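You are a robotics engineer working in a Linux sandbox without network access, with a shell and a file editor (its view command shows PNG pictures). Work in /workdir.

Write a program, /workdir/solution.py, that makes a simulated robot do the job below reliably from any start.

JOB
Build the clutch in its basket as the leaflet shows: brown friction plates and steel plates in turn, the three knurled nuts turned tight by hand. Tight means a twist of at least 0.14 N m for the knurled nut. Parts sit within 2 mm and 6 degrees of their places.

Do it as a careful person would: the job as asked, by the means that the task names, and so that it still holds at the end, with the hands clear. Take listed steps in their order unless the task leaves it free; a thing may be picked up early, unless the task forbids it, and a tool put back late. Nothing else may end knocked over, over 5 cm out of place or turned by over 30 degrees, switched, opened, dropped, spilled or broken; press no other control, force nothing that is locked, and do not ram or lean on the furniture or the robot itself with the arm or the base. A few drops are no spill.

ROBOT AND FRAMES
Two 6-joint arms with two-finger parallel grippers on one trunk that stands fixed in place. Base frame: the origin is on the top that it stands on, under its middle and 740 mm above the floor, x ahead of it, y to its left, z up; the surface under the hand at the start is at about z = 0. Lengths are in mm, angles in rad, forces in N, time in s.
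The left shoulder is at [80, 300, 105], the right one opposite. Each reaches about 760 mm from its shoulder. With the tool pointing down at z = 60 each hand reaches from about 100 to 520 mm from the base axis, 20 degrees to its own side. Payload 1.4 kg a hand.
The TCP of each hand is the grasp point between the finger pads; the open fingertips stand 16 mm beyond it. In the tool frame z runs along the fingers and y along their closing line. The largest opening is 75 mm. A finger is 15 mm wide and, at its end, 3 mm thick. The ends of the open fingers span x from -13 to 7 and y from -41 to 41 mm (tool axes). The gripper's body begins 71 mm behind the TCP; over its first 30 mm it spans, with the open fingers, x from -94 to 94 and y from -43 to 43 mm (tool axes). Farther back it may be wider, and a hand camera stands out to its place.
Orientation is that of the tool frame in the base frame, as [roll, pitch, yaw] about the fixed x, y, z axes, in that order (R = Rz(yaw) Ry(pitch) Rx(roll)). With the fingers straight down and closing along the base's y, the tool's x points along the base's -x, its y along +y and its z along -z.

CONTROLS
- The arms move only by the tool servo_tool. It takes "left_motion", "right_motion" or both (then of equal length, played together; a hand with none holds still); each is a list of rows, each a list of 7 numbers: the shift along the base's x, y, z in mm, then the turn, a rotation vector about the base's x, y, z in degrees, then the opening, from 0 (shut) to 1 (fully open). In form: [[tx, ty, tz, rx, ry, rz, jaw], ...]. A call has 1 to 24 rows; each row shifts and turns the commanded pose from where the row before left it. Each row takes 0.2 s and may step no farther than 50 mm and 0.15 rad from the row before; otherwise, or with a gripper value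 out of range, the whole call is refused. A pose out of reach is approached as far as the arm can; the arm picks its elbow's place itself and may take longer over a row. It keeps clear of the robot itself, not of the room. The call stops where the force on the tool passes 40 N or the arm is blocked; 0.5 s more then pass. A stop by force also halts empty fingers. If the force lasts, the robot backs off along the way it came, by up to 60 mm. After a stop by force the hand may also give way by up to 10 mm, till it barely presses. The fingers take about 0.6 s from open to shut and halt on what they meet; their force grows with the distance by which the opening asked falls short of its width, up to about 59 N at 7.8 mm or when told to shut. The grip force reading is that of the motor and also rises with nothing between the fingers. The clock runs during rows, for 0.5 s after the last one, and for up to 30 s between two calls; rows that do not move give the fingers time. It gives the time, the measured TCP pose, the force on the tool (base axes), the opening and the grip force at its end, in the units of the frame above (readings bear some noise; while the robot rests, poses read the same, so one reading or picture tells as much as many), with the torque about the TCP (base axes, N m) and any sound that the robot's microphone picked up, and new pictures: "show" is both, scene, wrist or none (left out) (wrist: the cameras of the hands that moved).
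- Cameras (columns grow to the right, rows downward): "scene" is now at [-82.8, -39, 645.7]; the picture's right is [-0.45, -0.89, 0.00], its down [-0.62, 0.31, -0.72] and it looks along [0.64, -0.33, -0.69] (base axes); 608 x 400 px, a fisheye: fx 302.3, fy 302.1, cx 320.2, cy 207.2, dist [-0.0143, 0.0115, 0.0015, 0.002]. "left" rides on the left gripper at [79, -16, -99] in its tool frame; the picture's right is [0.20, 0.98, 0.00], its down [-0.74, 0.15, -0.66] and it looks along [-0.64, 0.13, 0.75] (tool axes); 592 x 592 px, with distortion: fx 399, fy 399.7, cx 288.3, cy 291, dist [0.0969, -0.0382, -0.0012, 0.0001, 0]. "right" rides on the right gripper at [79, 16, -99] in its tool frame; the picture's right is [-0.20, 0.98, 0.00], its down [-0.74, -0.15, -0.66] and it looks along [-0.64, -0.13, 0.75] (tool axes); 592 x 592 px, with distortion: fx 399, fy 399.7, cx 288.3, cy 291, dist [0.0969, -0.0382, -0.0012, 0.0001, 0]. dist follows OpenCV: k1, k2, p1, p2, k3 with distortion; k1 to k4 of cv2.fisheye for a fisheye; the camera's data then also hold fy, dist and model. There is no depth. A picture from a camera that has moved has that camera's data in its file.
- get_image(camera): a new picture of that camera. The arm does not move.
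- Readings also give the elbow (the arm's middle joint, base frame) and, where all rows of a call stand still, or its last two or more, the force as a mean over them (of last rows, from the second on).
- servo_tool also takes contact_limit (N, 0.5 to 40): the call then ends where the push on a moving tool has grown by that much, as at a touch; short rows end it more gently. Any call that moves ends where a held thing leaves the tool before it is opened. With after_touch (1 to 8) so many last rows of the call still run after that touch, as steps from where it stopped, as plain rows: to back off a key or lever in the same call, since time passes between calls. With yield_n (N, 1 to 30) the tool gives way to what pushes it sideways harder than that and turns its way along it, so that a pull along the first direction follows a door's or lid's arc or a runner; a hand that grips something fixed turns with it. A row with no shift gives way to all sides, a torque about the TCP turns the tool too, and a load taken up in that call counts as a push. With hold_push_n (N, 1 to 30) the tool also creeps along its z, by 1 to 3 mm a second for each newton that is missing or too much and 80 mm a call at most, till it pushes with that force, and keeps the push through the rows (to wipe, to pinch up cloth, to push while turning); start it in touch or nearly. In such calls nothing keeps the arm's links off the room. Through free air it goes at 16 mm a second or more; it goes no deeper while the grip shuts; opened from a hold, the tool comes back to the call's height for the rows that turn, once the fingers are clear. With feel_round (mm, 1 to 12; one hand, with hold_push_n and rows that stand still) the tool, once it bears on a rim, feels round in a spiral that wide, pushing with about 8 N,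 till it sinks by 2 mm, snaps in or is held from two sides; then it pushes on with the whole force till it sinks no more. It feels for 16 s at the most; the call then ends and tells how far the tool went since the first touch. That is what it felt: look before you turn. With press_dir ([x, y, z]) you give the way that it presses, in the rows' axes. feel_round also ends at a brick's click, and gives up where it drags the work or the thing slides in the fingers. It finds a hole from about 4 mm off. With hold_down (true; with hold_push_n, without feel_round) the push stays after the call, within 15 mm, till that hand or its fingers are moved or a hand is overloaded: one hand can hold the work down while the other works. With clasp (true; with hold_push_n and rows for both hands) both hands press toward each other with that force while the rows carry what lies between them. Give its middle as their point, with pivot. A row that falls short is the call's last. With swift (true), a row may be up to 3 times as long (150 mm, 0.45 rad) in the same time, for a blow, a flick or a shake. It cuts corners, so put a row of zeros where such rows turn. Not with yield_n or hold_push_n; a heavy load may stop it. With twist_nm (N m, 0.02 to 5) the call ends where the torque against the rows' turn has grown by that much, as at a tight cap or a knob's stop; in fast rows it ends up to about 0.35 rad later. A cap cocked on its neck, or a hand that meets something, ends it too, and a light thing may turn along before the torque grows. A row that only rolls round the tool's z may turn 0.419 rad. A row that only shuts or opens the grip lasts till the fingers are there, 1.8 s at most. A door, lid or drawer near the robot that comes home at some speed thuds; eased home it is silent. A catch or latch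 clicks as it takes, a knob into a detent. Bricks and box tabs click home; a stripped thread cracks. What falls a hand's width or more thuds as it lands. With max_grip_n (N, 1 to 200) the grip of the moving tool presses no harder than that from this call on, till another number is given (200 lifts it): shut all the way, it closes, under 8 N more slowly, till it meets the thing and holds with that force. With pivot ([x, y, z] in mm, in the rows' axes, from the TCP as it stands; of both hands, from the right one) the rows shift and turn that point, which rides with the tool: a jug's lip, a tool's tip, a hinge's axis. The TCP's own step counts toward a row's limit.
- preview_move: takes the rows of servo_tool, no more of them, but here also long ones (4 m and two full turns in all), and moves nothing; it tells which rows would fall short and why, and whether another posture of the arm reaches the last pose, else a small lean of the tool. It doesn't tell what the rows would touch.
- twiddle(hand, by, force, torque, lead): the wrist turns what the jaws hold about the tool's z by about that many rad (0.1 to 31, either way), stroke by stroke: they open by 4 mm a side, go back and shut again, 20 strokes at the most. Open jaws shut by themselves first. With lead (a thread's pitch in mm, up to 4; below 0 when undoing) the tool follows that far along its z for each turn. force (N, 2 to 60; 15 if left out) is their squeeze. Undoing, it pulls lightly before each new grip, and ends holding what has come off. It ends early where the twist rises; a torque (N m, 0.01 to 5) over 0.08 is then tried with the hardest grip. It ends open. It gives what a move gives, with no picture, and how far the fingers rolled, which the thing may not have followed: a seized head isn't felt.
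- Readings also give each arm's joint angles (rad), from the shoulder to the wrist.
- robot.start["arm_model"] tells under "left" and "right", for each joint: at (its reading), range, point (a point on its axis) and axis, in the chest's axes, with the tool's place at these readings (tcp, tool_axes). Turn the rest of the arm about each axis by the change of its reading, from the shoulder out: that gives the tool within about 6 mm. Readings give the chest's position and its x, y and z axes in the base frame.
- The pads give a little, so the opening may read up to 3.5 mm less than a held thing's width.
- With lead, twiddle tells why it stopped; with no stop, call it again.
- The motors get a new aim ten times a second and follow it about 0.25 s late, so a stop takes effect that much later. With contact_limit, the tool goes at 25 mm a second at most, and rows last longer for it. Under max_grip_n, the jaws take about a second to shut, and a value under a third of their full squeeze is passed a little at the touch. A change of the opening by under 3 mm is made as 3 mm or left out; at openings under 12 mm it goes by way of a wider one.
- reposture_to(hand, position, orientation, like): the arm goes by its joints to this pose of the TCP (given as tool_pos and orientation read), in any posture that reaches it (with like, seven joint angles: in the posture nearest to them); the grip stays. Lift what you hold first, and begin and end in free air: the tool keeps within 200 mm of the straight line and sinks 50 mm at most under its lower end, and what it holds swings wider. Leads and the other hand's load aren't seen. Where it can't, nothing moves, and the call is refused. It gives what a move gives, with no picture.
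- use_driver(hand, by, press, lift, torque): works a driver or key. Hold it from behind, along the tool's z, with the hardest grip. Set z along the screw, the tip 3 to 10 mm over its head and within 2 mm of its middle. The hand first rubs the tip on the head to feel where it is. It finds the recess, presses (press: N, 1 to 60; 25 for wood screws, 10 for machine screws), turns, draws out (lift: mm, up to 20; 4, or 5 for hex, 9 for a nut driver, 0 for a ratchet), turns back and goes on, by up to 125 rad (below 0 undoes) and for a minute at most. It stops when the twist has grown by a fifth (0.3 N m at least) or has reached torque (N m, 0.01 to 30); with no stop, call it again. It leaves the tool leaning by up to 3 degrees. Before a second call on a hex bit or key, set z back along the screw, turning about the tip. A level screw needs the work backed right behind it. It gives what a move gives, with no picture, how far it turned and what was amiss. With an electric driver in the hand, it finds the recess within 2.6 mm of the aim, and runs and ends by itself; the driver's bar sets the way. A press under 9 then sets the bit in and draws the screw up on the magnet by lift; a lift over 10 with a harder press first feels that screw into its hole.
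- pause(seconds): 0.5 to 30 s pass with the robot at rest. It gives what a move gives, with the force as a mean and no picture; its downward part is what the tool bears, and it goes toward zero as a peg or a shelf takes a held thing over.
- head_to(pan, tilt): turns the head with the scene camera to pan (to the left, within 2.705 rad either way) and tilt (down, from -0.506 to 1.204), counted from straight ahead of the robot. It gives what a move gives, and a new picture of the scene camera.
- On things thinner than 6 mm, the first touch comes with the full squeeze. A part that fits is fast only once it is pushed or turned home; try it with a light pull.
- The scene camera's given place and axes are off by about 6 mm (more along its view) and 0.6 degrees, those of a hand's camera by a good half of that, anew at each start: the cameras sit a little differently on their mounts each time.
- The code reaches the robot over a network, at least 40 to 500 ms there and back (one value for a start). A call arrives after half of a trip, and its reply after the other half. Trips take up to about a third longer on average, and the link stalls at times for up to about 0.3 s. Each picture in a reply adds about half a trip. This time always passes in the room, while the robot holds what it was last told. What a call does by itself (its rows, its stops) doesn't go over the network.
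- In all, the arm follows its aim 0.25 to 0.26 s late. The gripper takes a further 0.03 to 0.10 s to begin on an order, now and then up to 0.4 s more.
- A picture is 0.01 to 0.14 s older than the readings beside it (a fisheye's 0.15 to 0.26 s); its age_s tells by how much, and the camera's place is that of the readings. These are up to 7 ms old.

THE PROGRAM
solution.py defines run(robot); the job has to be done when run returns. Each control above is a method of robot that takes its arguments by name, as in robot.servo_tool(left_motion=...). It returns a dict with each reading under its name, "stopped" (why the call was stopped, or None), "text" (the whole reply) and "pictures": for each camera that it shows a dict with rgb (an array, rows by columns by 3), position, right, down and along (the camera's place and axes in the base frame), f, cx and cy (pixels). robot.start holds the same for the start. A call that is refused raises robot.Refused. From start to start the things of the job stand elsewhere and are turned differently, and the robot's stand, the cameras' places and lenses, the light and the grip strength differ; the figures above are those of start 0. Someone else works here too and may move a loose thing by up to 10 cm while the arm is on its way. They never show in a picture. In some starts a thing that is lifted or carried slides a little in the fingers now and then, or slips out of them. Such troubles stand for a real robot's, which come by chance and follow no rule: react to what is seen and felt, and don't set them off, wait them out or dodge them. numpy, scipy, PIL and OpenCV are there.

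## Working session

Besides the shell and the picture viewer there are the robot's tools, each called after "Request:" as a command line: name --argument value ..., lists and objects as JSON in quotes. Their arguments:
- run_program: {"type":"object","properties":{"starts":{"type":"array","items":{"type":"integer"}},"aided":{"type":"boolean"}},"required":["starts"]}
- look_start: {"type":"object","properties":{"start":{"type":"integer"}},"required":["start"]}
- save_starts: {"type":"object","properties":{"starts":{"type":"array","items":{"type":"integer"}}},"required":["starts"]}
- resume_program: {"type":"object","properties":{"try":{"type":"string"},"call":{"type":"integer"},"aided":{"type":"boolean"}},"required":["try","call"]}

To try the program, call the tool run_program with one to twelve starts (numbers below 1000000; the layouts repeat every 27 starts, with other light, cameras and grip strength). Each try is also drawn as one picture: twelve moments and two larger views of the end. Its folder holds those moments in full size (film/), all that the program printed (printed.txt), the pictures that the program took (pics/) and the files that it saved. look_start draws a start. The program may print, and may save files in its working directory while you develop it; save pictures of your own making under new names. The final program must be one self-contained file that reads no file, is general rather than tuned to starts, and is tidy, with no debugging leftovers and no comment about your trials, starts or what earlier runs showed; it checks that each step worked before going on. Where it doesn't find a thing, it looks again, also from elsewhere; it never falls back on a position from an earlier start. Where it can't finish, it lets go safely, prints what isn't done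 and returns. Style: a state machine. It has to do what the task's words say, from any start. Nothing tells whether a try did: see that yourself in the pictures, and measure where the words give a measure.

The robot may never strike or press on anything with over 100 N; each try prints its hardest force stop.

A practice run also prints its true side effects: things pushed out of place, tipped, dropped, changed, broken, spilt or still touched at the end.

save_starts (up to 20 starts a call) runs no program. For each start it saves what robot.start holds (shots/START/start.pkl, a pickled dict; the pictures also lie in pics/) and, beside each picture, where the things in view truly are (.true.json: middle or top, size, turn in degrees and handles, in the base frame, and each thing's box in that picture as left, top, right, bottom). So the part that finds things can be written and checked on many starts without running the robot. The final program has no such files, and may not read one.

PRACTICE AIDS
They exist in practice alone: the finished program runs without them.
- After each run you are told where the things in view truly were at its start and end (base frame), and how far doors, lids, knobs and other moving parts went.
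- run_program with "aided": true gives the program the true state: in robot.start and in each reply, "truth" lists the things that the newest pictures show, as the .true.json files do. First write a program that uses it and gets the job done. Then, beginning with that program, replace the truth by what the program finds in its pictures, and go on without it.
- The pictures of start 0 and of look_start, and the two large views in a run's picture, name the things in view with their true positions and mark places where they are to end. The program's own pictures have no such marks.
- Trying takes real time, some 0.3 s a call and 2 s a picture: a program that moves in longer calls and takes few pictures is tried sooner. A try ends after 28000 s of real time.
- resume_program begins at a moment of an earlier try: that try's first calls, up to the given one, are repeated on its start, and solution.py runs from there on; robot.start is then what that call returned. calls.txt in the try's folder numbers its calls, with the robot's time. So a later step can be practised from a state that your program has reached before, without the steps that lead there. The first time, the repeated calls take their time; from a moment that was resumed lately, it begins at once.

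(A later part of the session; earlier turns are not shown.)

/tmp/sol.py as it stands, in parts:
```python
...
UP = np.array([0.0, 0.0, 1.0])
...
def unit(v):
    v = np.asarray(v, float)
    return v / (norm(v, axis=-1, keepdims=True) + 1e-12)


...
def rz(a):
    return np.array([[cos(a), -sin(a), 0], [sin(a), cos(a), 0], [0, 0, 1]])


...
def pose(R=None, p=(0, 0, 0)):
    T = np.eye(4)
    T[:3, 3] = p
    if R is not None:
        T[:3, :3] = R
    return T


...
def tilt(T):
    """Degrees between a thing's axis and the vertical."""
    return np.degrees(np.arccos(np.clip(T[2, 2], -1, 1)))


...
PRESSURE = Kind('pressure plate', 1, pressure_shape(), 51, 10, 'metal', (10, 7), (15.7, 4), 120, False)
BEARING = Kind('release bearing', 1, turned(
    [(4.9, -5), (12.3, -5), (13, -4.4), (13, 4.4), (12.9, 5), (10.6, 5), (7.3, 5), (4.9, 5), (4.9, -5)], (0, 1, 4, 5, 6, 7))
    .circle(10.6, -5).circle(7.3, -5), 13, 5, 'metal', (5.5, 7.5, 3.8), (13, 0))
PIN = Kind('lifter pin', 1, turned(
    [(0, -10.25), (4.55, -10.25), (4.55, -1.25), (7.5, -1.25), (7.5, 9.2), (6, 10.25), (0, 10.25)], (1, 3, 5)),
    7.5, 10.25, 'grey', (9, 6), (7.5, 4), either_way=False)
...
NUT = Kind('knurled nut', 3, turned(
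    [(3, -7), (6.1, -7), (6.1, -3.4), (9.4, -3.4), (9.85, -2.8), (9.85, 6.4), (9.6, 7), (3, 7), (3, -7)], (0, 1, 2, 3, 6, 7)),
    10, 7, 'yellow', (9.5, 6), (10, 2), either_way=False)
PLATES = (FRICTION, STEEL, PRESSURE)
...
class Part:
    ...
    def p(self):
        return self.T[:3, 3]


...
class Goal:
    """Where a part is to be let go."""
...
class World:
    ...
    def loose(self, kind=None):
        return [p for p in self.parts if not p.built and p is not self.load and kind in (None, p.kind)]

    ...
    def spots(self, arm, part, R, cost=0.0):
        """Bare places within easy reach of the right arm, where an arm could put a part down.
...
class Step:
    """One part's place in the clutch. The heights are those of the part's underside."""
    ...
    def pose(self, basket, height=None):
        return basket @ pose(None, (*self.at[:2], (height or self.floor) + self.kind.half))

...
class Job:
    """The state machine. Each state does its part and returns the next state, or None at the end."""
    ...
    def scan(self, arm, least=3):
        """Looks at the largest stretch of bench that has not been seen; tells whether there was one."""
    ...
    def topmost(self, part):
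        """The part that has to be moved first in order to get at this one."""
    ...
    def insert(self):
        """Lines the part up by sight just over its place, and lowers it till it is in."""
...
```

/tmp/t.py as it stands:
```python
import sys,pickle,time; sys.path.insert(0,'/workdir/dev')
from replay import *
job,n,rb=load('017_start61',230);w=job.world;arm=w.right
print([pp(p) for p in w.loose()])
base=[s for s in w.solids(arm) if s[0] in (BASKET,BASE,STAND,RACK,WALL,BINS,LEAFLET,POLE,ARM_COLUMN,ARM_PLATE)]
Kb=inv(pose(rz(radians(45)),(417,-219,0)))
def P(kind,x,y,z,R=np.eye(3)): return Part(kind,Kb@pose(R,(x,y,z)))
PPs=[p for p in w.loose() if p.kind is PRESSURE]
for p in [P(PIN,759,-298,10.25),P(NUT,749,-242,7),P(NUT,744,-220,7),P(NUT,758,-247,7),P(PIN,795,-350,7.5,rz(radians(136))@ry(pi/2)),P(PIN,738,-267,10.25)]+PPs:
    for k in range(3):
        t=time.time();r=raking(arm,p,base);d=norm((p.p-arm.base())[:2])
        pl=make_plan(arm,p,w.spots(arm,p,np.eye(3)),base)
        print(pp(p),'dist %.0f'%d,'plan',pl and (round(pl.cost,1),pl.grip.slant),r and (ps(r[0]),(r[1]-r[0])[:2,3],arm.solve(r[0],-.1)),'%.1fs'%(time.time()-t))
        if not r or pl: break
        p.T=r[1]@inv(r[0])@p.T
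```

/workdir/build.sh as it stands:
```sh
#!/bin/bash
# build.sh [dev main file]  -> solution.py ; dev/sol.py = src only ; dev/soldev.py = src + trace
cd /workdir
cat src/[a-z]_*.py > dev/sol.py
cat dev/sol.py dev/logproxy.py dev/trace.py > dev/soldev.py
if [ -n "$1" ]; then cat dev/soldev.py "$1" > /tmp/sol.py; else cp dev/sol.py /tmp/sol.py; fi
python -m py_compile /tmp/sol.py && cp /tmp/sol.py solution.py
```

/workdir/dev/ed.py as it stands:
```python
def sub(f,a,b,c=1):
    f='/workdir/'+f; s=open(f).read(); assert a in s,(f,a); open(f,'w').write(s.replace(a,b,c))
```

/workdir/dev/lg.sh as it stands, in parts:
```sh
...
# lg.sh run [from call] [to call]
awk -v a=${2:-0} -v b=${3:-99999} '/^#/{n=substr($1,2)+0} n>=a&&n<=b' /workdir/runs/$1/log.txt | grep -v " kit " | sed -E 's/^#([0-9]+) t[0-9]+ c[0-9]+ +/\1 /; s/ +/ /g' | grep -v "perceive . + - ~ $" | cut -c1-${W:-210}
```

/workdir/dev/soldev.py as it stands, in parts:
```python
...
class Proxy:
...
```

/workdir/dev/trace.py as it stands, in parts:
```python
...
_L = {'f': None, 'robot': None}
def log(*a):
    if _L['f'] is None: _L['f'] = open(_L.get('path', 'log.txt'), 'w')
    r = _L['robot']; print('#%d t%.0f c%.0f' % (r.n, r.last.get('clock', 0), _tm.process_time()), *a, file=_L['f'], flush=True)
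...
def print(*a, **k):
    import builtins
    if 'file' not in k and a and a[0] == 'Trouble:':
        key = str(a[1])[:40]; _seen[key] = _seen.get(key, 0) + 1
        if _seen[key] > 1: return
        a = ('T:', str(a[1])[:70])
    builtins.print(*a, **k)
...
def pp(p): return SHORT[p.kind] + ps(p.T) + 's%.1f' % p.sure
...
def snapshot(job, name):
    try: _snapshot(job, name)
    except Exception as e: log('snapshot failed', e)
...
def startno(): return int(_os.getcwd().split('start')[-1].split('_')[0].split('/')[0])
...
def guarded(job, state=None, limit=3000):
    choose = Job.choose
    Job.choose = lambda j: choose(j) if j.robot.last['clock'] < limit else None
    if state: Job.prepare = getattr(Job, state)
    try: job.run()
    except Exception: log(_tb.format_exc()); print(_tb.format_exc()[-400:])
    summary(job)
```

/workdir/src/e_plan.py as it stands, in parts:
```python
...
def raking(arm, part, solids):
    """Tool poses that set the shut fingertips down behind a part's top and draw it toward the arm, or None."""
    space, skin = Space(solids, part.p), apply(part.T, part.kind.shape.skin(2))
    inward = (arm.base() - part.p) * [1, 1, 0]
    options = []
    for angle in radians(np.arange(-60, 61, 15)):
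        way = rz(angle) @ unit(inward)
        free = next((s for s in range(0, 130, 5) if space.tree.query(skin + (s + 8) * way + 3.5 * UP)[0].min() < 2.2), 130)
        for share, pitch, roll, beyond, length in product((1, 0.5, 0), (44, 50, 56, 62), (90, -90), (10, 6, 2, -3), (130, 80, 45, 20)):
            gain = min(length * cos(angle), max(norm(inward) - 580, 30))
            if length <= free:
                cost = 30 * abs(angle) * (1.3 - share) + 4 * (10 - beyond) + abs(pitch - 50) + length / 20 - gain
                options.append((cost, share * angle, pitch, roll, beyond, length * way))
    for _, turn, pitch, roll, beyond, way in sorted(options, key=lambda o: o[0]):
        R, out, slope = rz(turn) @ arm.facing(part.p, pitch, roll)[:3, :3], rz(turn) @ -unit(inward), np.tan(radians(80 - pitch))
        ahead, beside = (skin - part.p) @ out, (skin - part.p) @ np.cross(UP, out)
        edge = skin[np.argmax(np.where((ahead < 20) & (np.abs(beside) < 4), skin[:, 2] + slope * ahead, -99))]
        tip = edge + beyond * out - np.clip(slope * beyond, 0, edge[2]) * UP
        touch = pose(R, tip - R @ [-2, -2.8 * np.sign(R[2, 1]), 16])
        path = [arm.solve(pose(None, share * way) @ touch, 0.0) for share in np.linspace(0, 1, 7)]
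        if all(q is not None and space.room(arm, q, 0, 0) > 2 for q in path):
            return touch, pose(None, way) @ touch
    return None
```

```bash
cd /workdir; python3 - <<'E'
import sys; sys.path.insert(0,'/workdir/dev')
from ed import sub
sub('src/e_plan.py','''    inward = (arm.base() - part.p) * [1, 1, 0]
    options = []
    for angle in radians(np.arange(-60, 61, 15)):
        way = rz(angle) @ unit(inward)
        free = next((s for s in range(0, 130, 5) if space.tree.query(skin + (s + 8) * way + 3.5 * UP)[0].min() < 2.2), 130)
        for share, pitch, roll, beyond, length in product((1, 0.5, 0), (44, 50, 56, 62), (90, -90), (10, 6, 2, -3), (130, 80, 45, 20)):
            gain = min(length * cos(angle), max(norm(inward) - 580, 30))
            if length <= free:
                cost = 30 * abs(angle) * (1.3 - share) + 4 * (10 - beyond) + abs(pitch - 50) + length / 20 - gain
                options.append((cost, share * angle, pitch, roll, beyond, length * way))
''','''    inward, riding = (arm.base() - part.p) * [1, 1, 0], skin + UP * (16 if part.kind in PLATES else 3.5)
    options = []
    for angle in radians(np.arange(-60, 61, 15)):
        way = rz(angle) @ unit(inward)
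        gaps = np.array([space.tree.query(riding + s * way)[0].min() for s in range(0, 140, 5)])
        free = 5 * np.argmax(np.r_[gaps < min(2.5, gaps[0] - 0.5), True]) - 12
        lengths = {min(length, free) for length in (130, 80, 45, 20) if free > 10}
        for share, pitch, roll, beyond, length in product((1, 0.5, 0), (44, 50, 56, 62), (90, -90), (10, 6, 2, -3), lengths):
            gain = min(length * cos(angle), max(norm(inward) - 590, 30))
            cost = 50 * abs(angle) * (1.3 - share) + 5 * (10 - beyond) + abs(pitch - 52) + length / 20 - 0.7 * gain
            options.append((cost, share * angle, pitch, roll, beyond, length * way))
''')
E
./build.sh; python3 /tmp/t.py
```

```text
['PP(11.4,-365.9,17.4 t9 y74)s2.2', 'nut(-128.9,-50.4,7.0 t1 y-55)s2.6', 'spr(264.3,275.0,13.9 t1 y-0)s1.2', 'nut(110.6,-18.1,7.0 t1 y0)s1.2', 'ret(135.3,165.1,22.0 t0 y-0)s1.7', 'pin(117.6,20.6,10.2 t1 y-0)s1.3', 'spr(245.9,442.6,13.9 t1 y-0)s0.9', 'nut(179.9,-85.8,7.0 t1 y0)s0.9', 'ret(134.9,115.2,22.0 t0 y0)s1.1', 'spr(20.9,436.6,13.9 t1 y0)s1.3']
pin(186.0,-297.7,10.2 t0 y-45)s0.0 dist 694 plan None ('(190.5,-301.5,27.2 t130 y30)', array([-17.44,  65.72]), array([-0.01,  1.13,  0.83,  0.29,  1.78,  1.79])) 1.0s
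pin(168.5,-232.0,10.2 t0 y-45)s0.0 dist 636 plan (np.float64(5.9), np.float64(45.0)) ('(169.5,-237.6,27.2 t130 y-155)', array([-1.69, 32.96]), array([ 0.21,  1.04,  0.96,  0.33,  1.98, -1.13])) 0.5s
nut(218.5,-251.0,7.0 t0 y-45)s0.0 dist 686 plan None ('(226.2,-256.0,20.7 t130 y50)', array([-40.33,  34.39]), array([0.02, 1.15, 0.81, 0.27, 1.53, 1.58])) 0.4s
nut(178.2,-216.6,7.0 t0 y-45)s0.0 dist 633 plan (np.float64(6.7), np.float64(45.0)) ('(183.8,-224.0,20.7 t130 y27)', array([-6.34, 79.75]), array([0.1 , 0.86, 1.36, 0.06, 1.9 , 1.9 ])) 0.5s
nut(230.5,-231.9,7.0 t0 y-45)s0.0 dist 683 plan None None 7.1s
nut(221.3,-260.9,7.0 t0 y-45)s0.0 dist 695 plan None ('(229.1,-265.9,20.7 t130 y49)', array([-43.82,  38.  ]), array([0.01, 1.22, 0.68, 0.34, 1.53, 1.59])) 0.4s
nut(177.5,-222.9,7.0 t0 y-45)s0.0 dist 637 plan (np.float64(6.8), np.float64(45.0)) ('(183.1,-230.3,20.7 t130 y27)', array([-5.68, 79.8 ]), array([0.1 , 0.88, 1.33, 0.07, 1.9 , 1.9 ])) 0.5s
pin(174.7,-359.9,7.5 t90 y91)s0.0 dist 732 plan None ('(172.2,-352.5,25.0 t124 y41)', array([  9.38, 127.66]), array([-0.13,  1.29,  0.6 ,  0.24,  1.53,  1.59])) 0.9s
pin(184.0,-232.3,7.5 t90 y81)s0.0 dist 648 plan None ('(185.0,-243.2,17.8 t130 y-146)', array([-12.8 ,  19.11]), array([ 0.19,  1.06,  0.98,  0.26,  1.87, -1.25])) 0.3s
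pin(171.2,-213.2,7.5 t90 y74)s0.0 dist 626 plan None ('(170.8,-223.9,18.5 t130 y-153)', array([-3.28, 42.87]), array([ 0.23,  1.  ,  1.07,  0.26,  1.98, -1.14])) 0.3s
pin(193.0,-260.9,10.2 t0 y-45)s0.0 dist 674 plan None ('(194.1,-266.8,27.2 t130 y-148)', array([-24.96,  79.16]), array([ 0.17,  1.2 ,  0.65,  0.44,  1.87, -1.25])) 0.4s
pin(168.1,-181.8,10.2 t0 y-45)s0.0 dist 603 plan (np.float64(5.2), np.float64(41.0)) ('(169.1,-190.4,25.6 t136 y-159)', array([ 6.7, 44.5]), array([ 0.28,  1.03,  0.91,  0.55,  2.03, -0.97])) 0.6s
PP(11.4,-365.9,17.4 t9 y74)s2.2 dist 643 plan None ('(18.5,-380.9,31.6 t130 y-151)', array([-39.21,  69.73]), array([-0.19,  0.96,  1.11,  0.18,  1.64, -1.46])) 3.0s
PP(-27.8,-296.2,17.4 t9 y74)s2.2 dist 563 plan (np.float64(6.0), np.float64(36.0)) ('(-20.7,-311.1,31.6 t130 y-151)', array([-22.06,  39.22]), array([-0.17,  0.66,  1.67, -0.07,  1.65, -1.45])) 3.1s
```

```bash
cd /workdir; cat > dev/m_far.py <<'E'
def run(robot):
    """Only brings the awkward parts (far or tilted) to handy spots."""
    robot = _L['robot'] = Proxy(robot); log('start', startno()); job = Job(robot); w = job.world
    Step.goal = lambda s, b: Goal(pose(None, (0, 0, 5000)), seat=True)
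    def awkward(p): return p.tries < 4 and (norm((p.p - w.right.base())[:2]) > 560 and p.p[1] < 0 or tilt(p.T) % 174 > 20)
    def choose(j):
        log('== choose'); snapshot(j, 'choose')
        if robot.last['clock'] > 420: return None
        parts = [p for p in w.loose() if awkward(p)]
        if not parts:
            if sum(p.kind in (PIN, NUT, BEARING, PRESSURE) for p in w.parts) < 6 and j.rounds < 2:
                if not j.scan(w.right): j.rounds, j.outlooks, w.seen[:] = j.rounds + 1, {}, False
                return j.choose
            return None
        j.part = j.topmost(min(parts, key=lambda p: (p.tries, -p.moves, norm((p.p - w.right.base())[:2])))); j.setbacks = 0
        return j.inspect
    Job.choose = choose
    guarded(job)
    print(' '.join(pp(p) for p in w.loose() if p.moves or awkward(p)))
E
./build.sh dev/m_far.py
```

```text
(no output)
```

Request:
run_program --starts '[4,7,14,15,19,11,9,12,23]' --aided true

```text
start 4: the program ran to its end; ended at 222 s after 93 calls; force stops 0; side effects: none; picture: runs/018_start4/film.png
truly, at the start (base frame, mm): friction plate middle [260.0, -291.0, 2.0], turned -51.0 degrees; steel clutch plate middle [555.0, -513.0, 13.0], turned -41.0 degrees; friction plate middle [456.0, -414.0, 14.0], turned -51.0 degrees; steel clutch plate middle [322.0, -81.0, 13.0], turned -33.0 degrees; friction plate middle [124.0, -81.0, 14.0], turned -57.0 degrees; steel clutch plate middle [555.0, -315.0, 13.0], turned -25.0 degrees; friction plate middle [223.0, 18.0, 14.0], turned -63.0 degrees; pressure plate middle [631.0, -450.0, 23.0], turned -171.0 degrees; release bearing middle [471.0, -398.0, 14.0], turned -17.0 degrees; clutch spring middle [442.0, 28.0, 14.0], turned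 0.0 degrees; clutch spring middle [388.0, 189.0, 14.0], turned -76.0 degrees; clutch spring middle [225.0, 209.0, 14.0], turned 66.0 degrees; knurled nut middle [471.0, -117.0, 7.0], turned -144.0 degrees; knurled nut middle [613.0, -254.0, 19.0], turned 31.0 degrees; clutch basket middle [417.0, -219.0, 55.0], turned -45.0 degrees; leaflet middle [624.0, 31.0, 133.0], turned -44.0 degrees
truly, at the end (base frame, mm): friction plate middle [260.0, -291.0, 2.0], turned -51.0 degrees; steel clutch plate middle [555.0, -513.0, 13.0], turned -41.0 degrees; friction plate middle [456.0, -414.0, 14.0], turned -51.0 degrees; steel clutch plate middle [322.0, -81.0, 13.0], turned -33.0 degrees; friction plate middle [124.0, -81.0, 14.0], turned -57.0 degrees; steel clutch plate middle [555.0, -315.0, 13.0], turned -25.0 degrees; friction plate middle [223.0, 18.0, 14.0], turned -63.0 degrees; pressure plate middle [306.0, -432.0, 10.0], turned 119.0 degrees; release bearing middle [361.0, -346.0, 5.0], turned -67.0 degrees; lifter pin middle [347.0, -531.0, 10.0], turned 126.0 degrees; clutch spring middle [442.0, 28.0, 14.0], turned 0.0 degrees; clutch spring middle [388.0, 189.0, 14.0], turned -76.0 degrees; clutch spring middle [225.0, 209.0, 14.0], turned 66.0 degrees; clutch basket middle [417.0, -219.0, 55.0], turned -45.0 degrees
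T: the fingers did not get round the lifter pin
Not done: 4 x friction plate, 3 x steel plate, 1 x pressure plate, 1 x release bearing, 1 x lifter pin, 3 x spring, 3 x spring retainer, 3 x knurled nut
calls 93 cpu 80 MB 156 todo 19 troubles [1]
PP(-230.5,-71.8,10.6 t0 y165)s2.2 bear(-128.9,-50.0,5.0 t0 y-54)s2.2 pin(-270.1,-171.8,10.2 t1 y-84)s2.5

start 7: the program ran to its end; ended at 363 s after 115 calls; force stops 0; side effects: none; picture: runs/018_start7/film.png
truly, at the start (base frame, mm): friction plate middle [221.0, -342.0, 2.0], turned -62.0 degrees; steel clutch plate middle [555.0, -513.0, 13.0], turned -41.0 degrees; friction plate middle [456.0, -414.0, 14.0], turned -51.0 degrees; steel clutch plate middle [322.0, -81.0, 13.0], turned -33.0 degrees; friction plate middle [124.0, -81.0, 14.0], turned -57.0 degrees; steel clutch plate middle [555.0, -315.0, 13.0], turned -25.0 degrees; friction plate middle [223.0, 18.0, 14.0], turned -63.0 degrees; pressure plate middle [684.0, -470.0, 18.0], turned 29.0 degrees; release bearing middle [653.0, -592.0, 5.0], turned 174.0 degrees; clutch spring middle [123.0, 104.0, 14.0], turned -55.0 degrees; clutch spring middle [410.0, 163.0, 14.0], turned 141.0 degrees; clutch spring middle [278.0, 267.0, 14.0], turned 12.0 degrees; leaflet middle [659.0, -5.0, 133.0], turned -45.0 degrees
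truly, at the end (base frame, mm): friction plate middle [221.0, -342.0, 2.0], turned -62.0 degrees; steel clutch plate middle [316.0, -389.0, 1.0], turned -50.0 degrees; steel clutch plate middle [322.0, -81.0, 13.0], turned -33.0 degrees; friction plate middle [124.0, -81.0, 14.0], turned -57.0 degrees; steel clutch plate middle [555.0, -315.0, 13.0], turned -25.0 degrees; friction plate middle [223.0, 18.0, 14.0], turned -63.0 degrees; pressure plate middle [224.0, -180.0, 22.0], turned 67.0 degrees; release bearing middle [349.0, -505.0, 5.0], turned 150.0 degrees; lifter pin middle [482.0, -121.0, 10.0], turned 11.0 degrees; clutch spring middle [123.0, 104.0, 14.0], turned -55.0 degrees; spring retainer middle [361.0, 28.0, 22.0], turned -45.0 degrees; clutch spring middle [410.0, 163.0, 14.0], turned 141.0 degrees; spring retainer middle [396.0, -7.0, 22.0], turned -45.0 degrees; clutch spring middle [278.0, 267.0, 14.0], turned 12.0 degrees; spring retainer middle [431.0, -42.0, 22.0], turned -45.0 degrees; knurled nut middle [505.0, -153.0, 7.0], turned -19.0 degrees
Not done: 4 x friction plate, 3 x steel plate, 1 x pressure plate, 1 x release bearing, 1 x lifter pin, 3 x spring, 3 x spring retainer, 3 x knurled nut
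calls 115 cpu 120 MB 151 todo 19 troubles []
S(-189.8,-50.0,0.3 t0 y-65)s2.3 nut(-211.4,-212.7,7.0 t0 y-77)s2.6 bear(-250.2,-153.8,5.0 t1 y-81)s2.5 PP(-107.8,162.9,22.7 t0 y-128)s2.2

start 14: the program ran to its end; ended at 284 s after 110 calls; force stops 0; side effects: none; picture: runs/018_start14/film.png
truly, at the start (base frame, mm): friction plate middle [257.0, -304.0, 2.0], turned -42.0 degrees; steel clutch plate middle [555.0, -513.0, 13.0], turned -41.0 degrees; friction plate middle [456.0, -414.0, 14.0], turned -51.0 degrees; steel clutch plate middle [322.0, -81.0, 13.0], turned -33.0 degrees; friction plate middle [124.0, -81.0, 14.0], turned -57.0 degrees; steel clutch plate middle [555.0, -315.0, 13.0], turned -25.0 degrees; friction plate middle [226.0, 21.0, 14.0], turned -62.0 degrees; pressure plate middle [613.0, -483.0, 19.0], turned 166.0 degrees; lifter pin middle [759.0, -298.0, 10.0], turned 174.0 degrees; clutch spring middle [85.0, 29.0, 14.0], turned -98.0 degrees; clutch spring middle [399.0, 59.0, 14.0], turned -89.0 degrees; clutch spring middle [316.0, 228.0, 14.0], turned -157.0 degrees; knurled nut middle [571.0, -152.0, 7.0], turned 85.0 degrees; knurled nut middle [749.0, -242.0, 7.0], turned -68.0 degrees; clutch basket middle [417.0, -219.0, 55.0], turned -45.0 degrees; leaflet middle [635.0, 13.0, 133.0], turned -47.0 degrees
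truly, at the end (base frame, mm): friction plate middle [257.0, -304.0, 2.0], turned -42.0 degrees; steel clutch plate middle [555.0, -513.0, 13.0], turned -41.0 degrees; friction plate middle [456.0, -414.0, 14.0], turned -51.0 degrees; steel clutch plate middle [322.0, -81.0, 13.0], turned -33.0 degrees; friction plate middle [124.0, -81.0, 14.0], turned -57.0 degrees; steel clutch plate middle [555.0, -315.0, 13.0], turned -25.0 degrees; friction plate middle [226.0, 21.0, 14.0], turned -62.0 degrees; pressure plate middle [319.0, -445.0, 10.0], turned 123.0 degrees; release bearing middle [310.0, -508.0, 5.0], turned 72.0 degrees; lifter pin middle [377.0, -532.0, 10.0], turned 151.0 degrees; clutch spring middle [85.0, 29.0, 14.0], turned -98.0 degrees; clutch spring middle [399.0, 59.0, 14.0], turned -89.0 degrees; clutch spring middle [316.0, 228.0, 14.0], turned -157.0 degrees; knurled nut middle [365.0, -348.0, 7.0], turned -102.0 degrees; clutch basket middle [417.0, -219.0, 55.0], turned -45.0 degrees
Not done: 4 x friction plate, 3 x steel plate, 1 x pressure plate, 1 x release bearing, 1 x lifter pin, 3 x spring, 3 x spring retainer, 3 x knurled nut
calls 110 cpu 101 MB 155 todo 19 troubles []
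PP(-230.1,-89.2,11.0 t0 y168)s2.2 nut(-128.1,-53.9,7.0 t1 y-53)s2.6 pin(-249.3,-194.5,10.2 t0 y-80)s2.6

start 15: the program ran to its end; ended at 377 s after 149 calls; force stops 0; side effects: none; picture: runs/018_start15/film.png
truly, at the start (base frame, mm): friction plate middle [225.0, -319.0, 2.0], turned -78.0 degrees; steel clutch plate middle [555.0, -513.0, 13.0], turned -41.0 degrees; friction plate middle [456.0, -414.0, 14.0], turned -51.0 degrees; steel clutch plate middle [322.0, -81.0, 13.0], turned -33.0 degrees; friction plate middle [124.0, -81.0, 14.0], turned -57.0 degrees; steel clutch plate middle [555.0, -315.0, 13.0], turned -25.0 degrees; friction plate middle [223.0, 18.0, 14.0], turned -63.0 degrees; pressure plate middle [628.0, -416.0, 21.0], turned 47.0 degrees; release bearing middle [551.0, -372.0, 13.0], turned -145.0 degrees; lifter pin middle [577.0, -110.0, 10.0], turned 134.0 degrees; clutch spring middle [334.0, 152.0, 14.0], turned -18.0 degrees; clutch spring middle [367.0, 110.0, 14.0], turned -5.0 degrees; clutch spring middle [123.0, 108.0, 14.0], turned -148.0 degrees; knurled nut middle [495.0, -81.0, 7.0], turned 87.0 degrees; knurled nut middle [644.0, -179.0, 7.0], turned -96.0 degrees; knurled nut middle [744.0, -220.0, 7.0], turned 10.0 degrees
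truly, at the end (base frame, mm): friction plate middle [225.0, -319.0, 2.0], turned -78.0 degrees; steel clutch plate middle [555.0, -513.0, 13.0], turned -41.0 degrees; friction plate middle [456.0, -414.0, 14.0], turned -51.0 degrees; steel clutch plate middle [322.0, -81.0, 13.0], turned -33.0 degrees; friction plate middle [124.0, -81.0, 14.0], turned -57.0 degrees; steel clutch plate middle [555.0, -315.0, 13.0], turned -25.0 degrees; friction plate middle [223.0, 18.0, 14.0], turned -63.0 degrees; pressure plate middle [320.0, -444.0, 10.0], turned -1.0 degrees; release bearing middle [418.0, -517.0, 5.0], turned -102.0 degrees; clutch spring middle [334.0, 152.0, 14.0], turned -18.0 degrees; clutch spring middle [367.0, 110.0, 14.0], turned -5.0 degrees; clutch spring middle [123.0, 108.0, 14.0], turned -148.0 degrees; knurled nut middle [495.0, -81.0, 7.0], turned 87.0 degrees; knurled nut middle [364.0, -347.0, 7.0], turned -117.0 degrees; knurled nut middle [362.0, -544.0, 7.0], turned -37.0 degrees; clutch basket middle [417.0, -219.0, 55.0], turned -45.0 degrees
Not done: 4 x friction plate, 3 x steel plate, 1 x pressure plate, 1 x release bearing, 1 x lifter pin, 3 x spring, 3 x spring retainer, 3 x knurled nut
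calls 149 cpu 137 MB 155 todo 19 troubles []
PP(-228.6,-90.6,9.8 t0 y164)s2.4 nut(-128.7,-52.6,7.0 t1 y-54)s2.6 nut(-269.7,-191.7,7.1 t2 y-86)s2.6 bear(-210.3,-211.6,5.0 t1 y-92)s2.7

start 19: the program ran to its end; ended at 429 s after 148 calls; force stops 0; side effects: none; picture: runs/018_start19/film.png
truly, at the start (base frame, mm): friction plate middle [220.0, -232.0, 3.0], turned -52.0 degrees; steel clutch plate middle [555.0, -513.0, 13.0], turned -41.0 degrees; friction plate middle [456.0, -415.0, 14.0], turned -51.0 degrees; steel clutch plate middle [322.0, -81.0, 13.0], turned -33.0 degrees; friction plate middle [124.0, -81.0, 14.0], turned -57.0 degrees; steel clutch plate middle [555.0, -315.0, 13.0], turned -25.0 degrees; friction plate middle [223.0, 18.0, 14.0], turned -63.0 degrees; pressure plate middle [730.0, -433.0, 16.0], turned 47.0 degrees; release bearing middle [331.0, -410.0, 5.0], turned -152.0 degrees; lifter pin middle [795.0, -350.0, 7.0], turned 136.0 degrees; clutch spring middle [147.0, 148.0, 14.0], turned 99.0 degrees; clutch spring middle [74.0, 108.0, 14.0], turned -48.0 degrees; clutch spring middle [316.0, 170.0, 14.0], turned -89.0 degrees; knurled nut middle [679.0, -274.0, 19.0], turned 152.0 degrees; knurled nut middle [758.0, -247.0, 7.0], turned 58.0 degrees; clutch basket middle [417.0, -219.0, 55.0], turned -45.0 degrees
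truly, at the end (base frame, mm): friction plate middle [220.0, -232.0, 3.0], turned -52.0 degrees; steel clutch plate middle [555.0, -513.0, 13.0], turned -41.0 degrees; friction plate middle [456.0, -415.0, 14.0], turned -51.0 degrees; steel clutch plate middle [322.0, -81.0, 13.0], turned -33.0 degrees; friction plate middle [124.0, -81.0, 14.0], turned -57.0 degrees; steel clutch plate middle [555.0, -315.0, 13.0], turned -25.0 degrees; friction plate middle [223.0, 18.0, 14.0], turned -63.0 degrees; pressure plate middle [431.0, -531.0, 10.0], turned 118.0 degrees; release bearing middle [331.0, -410.0, 5.0], turned -152.0 degrees; lifter pin middle [794.0, -348.0, 7.0], turned 136.0 degrees; clutch spring middle [147.0, 148.0, 14.0], turned 99.0 degrees; clutch spring middle [74.0, 108.0, 14.0], turned -48.0 degrees; clutch spring middle [316.0, 170.0, 14.0], turned -89.0 degrees; knurled nut middle [474.0, -114.0, 7.0], turned 84.0 degrees; knurled nut middle [366.0, -347.0, 7.0], turned 140.0 degrees; knurled nut middle [325.0, -306.0, 7.0], turned 35.0 degrees
Not done: 4 x friction plate, 3 x steel plate, 1 x pressure plate, 1 x release bearing, 1 x lifter pin, 3 x spring, 3 x spring retainer, 3 x knurled nut
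calls 148 cpu 168 MB 153 todo 19 troubles []
PP(-211.0,-228.7,11.1 t0 y-77)s2.5 nut(-126.7,3.8,7.0 t1 y-46)s2.6 nut(-126.7,-55.0,7.0 t2 y-54)s2.0

start 11: the program ran to its end; ended at 430 s after 115 calls; force stops 0; side effects: none; picture: runs/018_start11/film.png
truly, at the start (base frame, mm): friction plate middle [125.0, -38.0, 2.0], turned -91.0 degrees; steel clutch plate middle [180.0, -405.0, 13.0], turned -86.0 degrees; friction plate middle [180.0, -265.0, 14.0], turned -96.0 degrees; steel clutch plate middle [320.0, 65.0, 13.0], turned -78.0 degrees; friction plate middle [180.0, 205.0, 14.0], turned -102.0 degrees; steel clutch plate middle [320.0, -265.0, 13.0], turned -70.0 degrees; friction plate middle [320.0, 205.0, 14.0], turned -108.0 degrees; pressure plate middle [299.0, -370.0, 20.0], turned -87.0 degrees; release bearing middle [159.0, -162.0, 5.0], turned -21.0 degrees; lifter pin middle [384.0, -449.0, 7.0], turned -90.0 degrees; clutch spring middle [519.0, 227.0, 14.0], turned 23.0 degrees; clutch spring middle [273.0, 314.0, 14.0], turned -9.0 degrees; clutch spring middle [403.0, -130.0, 14.0], turned 94.0 degrees; knurled nut middle [440.0, -139.0, 7.0], turned 74.0 degrees; knurled nut middle [399.0, -79.0, 7.0], turned 77.0 degrees; knurled nut middle [545.0, -323.0, 7.0], turned 42.0 degrees
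truly, at the end (base frame, mm): friction plate middle [125.0, -38.0, 2.0], turned -91.0 degrees; steel clutch plate middle [180.0, -405.0, 13.0], turned -86.0 degrees; friction plate middle [180.0, -265.0, 14.0], turned -96.0 degrees; steel clutch plate middle [320.0, 65.0, 13.0], turned -78.0 degrees; friction plate middle [180.0, 205.0, 14.0], turned -102.0 degrees; steel clutch plate middle [320.0, -265.0, 13.0], turned -70.0 degrees; friction plate middle [320.0, 205.0, 14.0], turned -108.0 degrees; pressure plate middle [299.0, -370.0, 20.0], turned -87.0 degrees; release bearing middle [159.0, -162.0, 5.0], turned -21.0 degrees; clutch spring middle [519.0, 227.0, 14.0], turned 23.0 degrees; spring retainer middle [220.0, 13.0, 2.0], turned -74.0 degrees; clutch spring middle [273.0, 314.0, 14.0], turned -9.0 degrees; spring retainer middle [425.0, 65.0, 22.0], turned -90.0 degrees; clutch spring middle [403.0, -130.0, 14.0], turned 94.0 degrees; spring retainer middle [425.0, 15.0, 22.0], turned -90.0 degrees; knurled nut middle [440.0, -139.0, 7.0], turned 74.0 degrees
T: the lifter pin does not show well enough
Not done: 4 x friction plate, 3 x steel plate, 1 x pressure plate, 1 x release bearing, 1 x lifter pin, 3 x spring, 3 x spring retainer, 3 x knurled nut
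calls 115 cpu 101 MB 152 todo 19 troubles [3]
pin(146.3,226.1,10.2 t49 y-128)s0.4

start 9: the program ran to its end; ended at 262 s after 106 calls; force stops 0; side effects: none; picture: runs/018_start9/film.png
truly, at the start (base frame, mm): friction plate middle [180.0, 65.0, 14.0], turned -90.0 degrees; steel clutch plate middle [180.0, -405.0, 13.0], turned -86.0 degrees; friction plate middle [180.0, -265.0, 14.0], turned -96.0 degrees; steel clutch plate middle [320.0, 65.0, 13.0], turned -78.0 degrees; friction plate middle [180.0, 205.0, 14.0], turned -102.0 degrees; steel clutch plate middle [320.0, -265.0, 13.0], turned -70.0 degrees; friction plate middle [320.0, 205.0, 14.0], turned -108.0 degrees; pressure plate middle [272.0, -346.0, 19.0], turned 65.0 degrees; release bearing middle [404.0, -56.0, 5.0], turned -1.0 degrees; clutch spring middle [369.0, 378.0, 14.0], turned 145.0 degrees; clutch spring middle [541.0, 158.0, 14.0], turned 76.0 degrees; clutch spring middle [557.0, 330.0, 14.0], turned -155.0 degrees; knurled nut middle [425.0, -130.0, 7.0], turned 98.0 degrees; knurled nut middle [390.0, -276.0, 10.0], turned 32.0 degrees; knurled nut middle [425.0, -315.0, 17.0], turned -90.0 degrees; clutch basket middle [290.0, -100.0, 55.0], turned -90.0 degrees
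truly, at the end (base frame, mm): friction plate middle [180.0, 65.0, 14.0], turned -90.0 degrees; steel clutch plate middle [180.0, -405.0, 13.0], turned -86.0 degrees; friction plate middle [180.0, -265.0, 14.0], turned -96.0 degrees; steel clutch plate middle [320.0, 65.0, 13.0], turned -78.0 degrees; friction plate middle [180.0, 205.0, 14.0], turned -102.0 degrees; steel clutch plate middle [320.0, -404.0, 13.0], turned -82.0 degrees; friction plate middle [320.0, 205.0, 14.0], turned -108.0 degrees; pressure plate middle [240.0, -550.0, 10.0], turned -24.0 degrees; release bearing middle [404.0, -56.0, 5.0], turned -1.0 degrees; clutch spring middle [369.0, 378.0, 14.0], turned 145.0 degrees; clutch spring middle [541.0, 158.0, 14.0], turned 76.0 degrees; spring retainer middle [425.0, 65.0, 22.0], turned -90.0 degrees; spring retainer middle [425.0, 15.0, 22.0], turned -90.0 degrees; knurled nut middle [425.0, -130.0, 7.0], turned 98.0 degrees; knurled nut middle [390.0, -276.0, 10.0], turned 32.0 degrees; knurled nut middle [360.0, -209.0, 7.0], turned -71.0 degrees
Not done: 4 x friction plate, 3 x steel plate, 1 x pressure plate, 1 x release bearing, 1 x lifter pin, 3 x spring, 3 x spring retainer, 3 x knurled nut
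calls 106 cpu 106 MB 152 todo 19 troubles []
S(30.2,-304.0,12.9 t0 y-21)s1.9 PP(-50.1,-450.6,9.8 t1 y-174)s2.1 nut(70.3,-108.9,7.0 t0 y17)s2.2

start 12: the program ran to its end; ended at 190 s after 62 calls; force stops 0; side effects: none; picture: runs/018_start12/film.png
truly, at the start (base frame, mm): friction plate middle [180.0, 65.0, 14.0], turned -90.0 degrees; steel clutch plate middle [180.0, -405.0, 13.0], turned -86.0 degrees; friction plate middle [181.0, -268.0, 26.0], turned -98.0 degrees; steel clutch plate middle [320.0, 65.0, 13.0], turned -78.0 degrees; friction plate middle [180.0, 205.0, 14.0], turned -102.0 degrees; steel clutch plate middle [320.0, -265.0, 13.0], turned -70.0 degrees; friction plate middle [320.0, 205.0, 14.0], turned -108.0 degrees; pressure plate middle [259.0, -329.0, 19.0], turned 69.0 degrees; release bearing middle [407.0, -271.0, 17.0], turned -157.0 degrees; clutch spring middle [535.0, 273.0, 14.0], turned -65.0 degrees; clutch spring middle [473.0, 4.0, 14.0], turned 84.0 degrees; clutch spring middle [463.0, 350.0, 14.0], turned -54.0 degrees; knurled nut middle [404.0, -181.0, 9.0], turned -29.0 degrees; knurled nut middle [333.0, -238.0, 12.0], turned 165.0 degrees; knurled nut middle [521.0, -297.0, 7.0], turned 177.0 degrees; clutch basket middle [290.0, -100.0, 55.0], turned -90.0 degrees
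truly, at the end (base frame, mm): friction plate middle [180.0, 65.0, 14.0], turned -90.0 degrees; steel clutch plate middle [180.0, -405.0, 13.0], turned -86.0 degrees; friction plate middle [181.0, -268.0, 26.0], turned -98.0 degrees; steel clutch plate middle [320.0, 65.0, 13.0], turned -78.0 degrees; friction plate middle [180.0, 205.0, 14.0], turned -102.0 degrees; steel clutch plate middle [321.0, -262.0, 13.0], turned -70.0 degrees; friction plate middle [320.0, 205.0, 14.0], turned -108.0 degrees; pressure plate middle [259.0, -329.0, 19.0], turned 69.0 degrees; release bearing middle [407.0, -271.0, 17.0], turned -157.0 degrees; lifter pin middle [350.0, -508.0, 10.0], turned 42.0 degrees; clutch spring middle [535.0, 273.0, 14.0], turned -65.0 degrees; clutch spring middle [473.0, 4.0, 14.0], turned 84.0 degrees; clutch spring middle [463.0, 350.0, 14.0], turned -54.0 degrees; knurled nut middle [414.0, -133.0, 7.0], turned -78.0 degrees; knurled nut middle [280.0, -514.0, 7.0], turned 4.0 degrees; knurled nut middle [521.0, -297.0, 7.0], turned 177.0 degrees
Not done: 4 x friction plate, 3 x steel plate, 1 x pressure plate, 1 x release bearing, 1 x lifter pin, 3 x spring, 3 x spring retainer, 3 x knurled nut
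calls 62 cpu 91 MB 141 todo 19 troubles []

start 23: the program ran to its end; ended at 499 s after 139 calls; force stops 0; side effects: none; picture: runs/018_start23/film.png
truly, at the start (base frame, mm): friction plate middle [180.0, 65.0, 14.0], turned -90.0 degrees; steel clutch plate middle [180.0, -405.0, 13.0], turned -86.0 degrees; friction plate middle [180.0, -265.0, 14.0], turned -96.0 degrees; steel clutch plate middle [320.0, 65.0, 13.0], turned -78.0 degrees; friction plate middle [180.0, 205.0, 14.0], turned -102.0 degrees; steel clutch plate middle [320.0, -265.0, 13.0], turned -70.0 degrees; friction plate middle [320.0, 205.0, 14.0], turned -108.0 degrees; pressure plate middle [285.0, -376.0, 19.0], turned 30.0 degrees; release bearing middle [305.0, -280.0, 14.0], turned 88.0 degrees; clutch spring middle [465.0, 351.0, 14.0], turned 12.0 degrees; clutch spring middle [547.0, 259.0, 14.0], turned 142.0 degrees; clutch spring middle [404.0, -154.0, 14.0], turned 112.0 degrees; knurled nut middle [449.0, -155.0, 7.0], turned 130.0 degrees; knurled nut middle [480.0, -301.0, 7.0], turned -18.0 degrees; knurled nut middle [385.0, -355.0, 7.0], turned -84.0 degrees; clutch basket middle [290.0, -100.0, 55.0], turned -90.0 degrees
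truly, at the end (base frame, mm): friction plate middle [180.0, 65.0, 14.0], turned -90.0 degrees; steel clutch plate middle [180.0, -405.0, 13.0], turned -86.0 degrees; friction plate middle [180.0, -265.0, 14.0], turned -96.0 degrees; steel clutch plate middle [320.0, 65.0, 13.0], turned -78.0 degrees; friction plate middle [180.0, 205.0, 14.0], turned -102.0 degrees; steel clutch plate middle [320.0, -265.0, 13.0], turned -70.0 degrees; friction plate middle [320.0, 205.0, 14.0], turned -108.0 degrees; pressure plate middle [285.0, -376.0, 19.0], turned 30.0 degrees; release bearing middle [339.0, -490.0, 5.0], turned 152.0 degrees; lifter pin middle [421.0, -533.0, 10.0], turned 110.0 degrees; clutch spring middle [465.0, 351.0, 14.0], turned 12.0 degrees; spring retainer middle [158.0, -90.0, 2.0], turned -73.0 degrees; clutch spring middle [547.0, 259.0, 14.0], turned 142.0 degrees; spring retainer middle [425.0, 65.0, 22.0], turned -90.0 degrees; clutch spring middle [404.0, -154.0, 14.0], turned 112.0 degrees; spring retainer middle [425.0, 15.0, 22.0], turned -90.0 degrees
T: the lifter pin does not show well enough
Not done: 4 x friction plate, 3 x steel plate, 1 x pressure plate, 1 x release bearing, 1 x lifter pin, 3 x spring, 3 x spring retainer, 3 x knurled nut
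calls 139 cpu 129 MB 156 todo 19 troubles [3]
bear(49.2,-390.2,5.0 t0 y25)s2.1 pin(143.2,229.0,10.5 t45 y-110)s0.6
```

```bash
cd /workdir; for s in 4 7 14 15 19; do echo "=== $s"; grep -A3 -h "== rake" runs/018_start$s/log.txt | grep -v " kit " | sed -E 's/^#([0-9]+) t[0-9]+ c[0-9]+ +/\1 /; s/ +/ /g' | cut -c1-200; done
```

```text
=== 4
63 == rake pin(-42.8,-434.1,10.2 t0 y0)s2.2TRUE(-42.4,-432.7,10.0 t0 y114 z[0.0, 21.0]) 
63 raking ('(-43.3,-439.7,27.2 t130 y-172)', '(-56.1,-347.5,27.2 t130 y-172)', array([-0.26, 1.24, 0.59, 0.45, 1.89, -1.31]))
68 == inspect pin(-55.6,-342.0,10.2 t0 y0)s0.0TRUE(-54.4,-352.8,10.0 t0 y116 z[0.0, 21.0]) 
=== 7
51 == rake ret(-95.3,-447.8,2.0 t1 y0)s2.2TRUE none 
51 raking ('(-91.3,-456.5,12.4 t130 y18)', '(-116.9,-377.5,12.4 t130 y18)', array([-0.54, 1.11, 0.91, 0.23, 1.52, 1.59]))
57 == inspect ret(-120.8,-368.8,2.0 t1 y0)s0.0TRUE none 
--
93 == rake PP(11.1,-366.4,17.1 t9 y73)s2.1TRUE(11.3,-366.3,18.0 t9 y-16 z[-3.0, 38.0]) 
93 raking ('(18.1,-381.4,31.3 t130 y-151)', '(-21.0,-311.6,31.3 t130 y-151)', array([-0.19, 0.96, 1.12, 0.16, 1.64, -1.45]))
98 == inspect PP(-28.0,-296.6,17.1 t9 y73)s0.0TRUE(-12.0,-331.6,17.0 t8 y-21 z[-1.0, 35.0]) 
=== 14
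47 == rake nut(218.4,-250.6,6.9 t2 y0)s2.2TRUE(218.5,-251.0,7.0 t0 y-113 z[0.0, 14.0]) 
47 raking ('(225.6,-254.1,21.0 t124 y50)', '(185.1,-219.9,21.0 t124 y50)', array([0.01, 1.21, 0.77, 0.23, 1.5 , 1.5 ]))
55 == inspect nut(177.9,-216.4,6.9 t2 y0)s0.0TRUE(181.0,-219.2,7.0 t0 y-113 z[0.0, 14.0]) 
--
61 == rake nut(180.2,-218.0,6.8 t2 y-1)s2.6TRUE(181.0,-219.2,7.0 t0 y-113 z[0.0, 14.0]) 
61 raking ('(186.4,-224.9,20.8 t130 y27)', '(179.7,-145.2,20.8 t130 y27)', array([0.09, 0.96, 1.17, 0.23, 1.87, 1.81]))
66 == inspect nut(173.6,-138.3,6.8 t2 y-1)s0.0TRUE(173.9,-144.2,7.0 t0 y-114 z[0.0, 14.0]) 
--
87 == rake pin(186.4,-297.8,9.9 t1 y-0)s1.7TRUE(186.0,-297.7,10.0 t0 y129 z[0.0, 21.0]) 
87 raking ('(190.4,-300.7,26.9 t124 y30)', '(172.6,-235.0,26.9 t124 y30)', array([-0.01, 1.19, 0.78, 0.25, 1.77, 1.69]))
92 == inspect pin(168.6,-232.2,9.9 t1 y-0)s0.0TRUE(168.3,-247.5,10.0 t0 y128 z[0.0, 21.0]) 
=== 15
61 == rake nut(230.9,-232.3,7.0 t1 y0)s1.7TRUE(230.5,-231.9,7.0 t0 y-35 z[0.0, 14.0]) 
61 raking ('(238.0,-235.7,21.0 t124 y52)', '(184.7,-193.6,21.0 t124 y52)', array([0.04, 1.06, 1.05, 0. , 1.51, 1.55]))
68 == inspect nut(177.5,-190.1,7.0 t1 y0)s0.0TRUE(181.0,-192.3,7.0 t0 y-35 z[0.0, 14.0]) 
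=== 19
49 == rake nut(157.5,-242.4,7.0 t1 y-0)s0.6TRUE(221.3,-260.9,7.0 t0 y13 z[0.0, 14.0]) 
49 raking ('(163.2,-249.8,20.6 t130 y-133)', '(162.5,-229.8,20.6 t130 y-133)', array([ 0.11, 0.89, 1.31, 0.02, 1.63, -1.54]))
55 == inspect nut(156.8,-222.4,7.0 t1 y-0)s0.0TRUE(221.3,-260.9,7.0 t0 y13 z[0.0, 14.0]) 
--
57 == rake nut(156.8,-222.4,7.0 t1 y-0)s0.0TRUE(221.3,-260.9,7.0 t0 y13 z[0.0, 14.0]) 
57 raking ('(162.5,-229.8,20.6 t130 y-132)', '(178.7,-151.5,20.6 t130 y-132)', array([ 0.13, 0.83, 1.42, -0.04, 1.63, -1.53]))
62 == inspect nut(173.0,-144.1,7.0 t1 y-0)s0.0TRUE(221.3,-260.9,7.0 t0 y13 z[0.0, 14.0]) 
--
80 == rake nut(220.0,-259.7,6.7 t2 y-0)s2.2TRUE(221.3,-260.9,7.0 t0 y13 z[0.0, 14.0]) 
80 raking ('(228.1,-264.1,20.6 t130 y49)', '(184.0,-226.4,20.6 t130 y49)', array([-0. , 1.19, 0.71, 0.32, 1.49, 1.5 ]))
87 == inspect nut(175.9,-222.1,6.7 t2 y-0)s0.0TRUE(180.3,-227.0,7.0 t0 y13 z[0.0, 14.0]) 
--
110 == rake pin(166.8,-347.3,10.2 t0 y0)s0.8TRUE(174.7,-359.9,7.0 t90 y91 z[-1.0, 16.0]) 
110 raking ('(168.4,-351.6,27.3 t124 y-139)', '(176.6,-223.9,27.3 t124 y-139)', array([-0. , 1.24, 0.67, 0.2 , 1.62, -1.55]))
115 == inspect pin(175.0,-219.6,10.2 t0 y0)s0.0TRUE(175.4,-357.8,7.0 t90 y91 z[-3.0, 18.0]) 
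--
139 == rake pin(163.8,-336.5,10.2 t0 y-0)s1.1TRUE(175.4,-357.8,7.0 t90 y91 z[-3.0, 18.0]) 
139 raking ('(167.6,-341.0,27.1 t130 y-123)', '(60.6,-270.7,27.1 t130 y-123)', array([-0.05, 1.21, 0.66, 0.36, 1.37, -1.75]))
145 == inspect pin(56.8,-266.2,10.2 t0 y-0)s0.0TRUE(175.4,-357.8,7.0 t90 y91 z[-3.0, 18.0]) 
```

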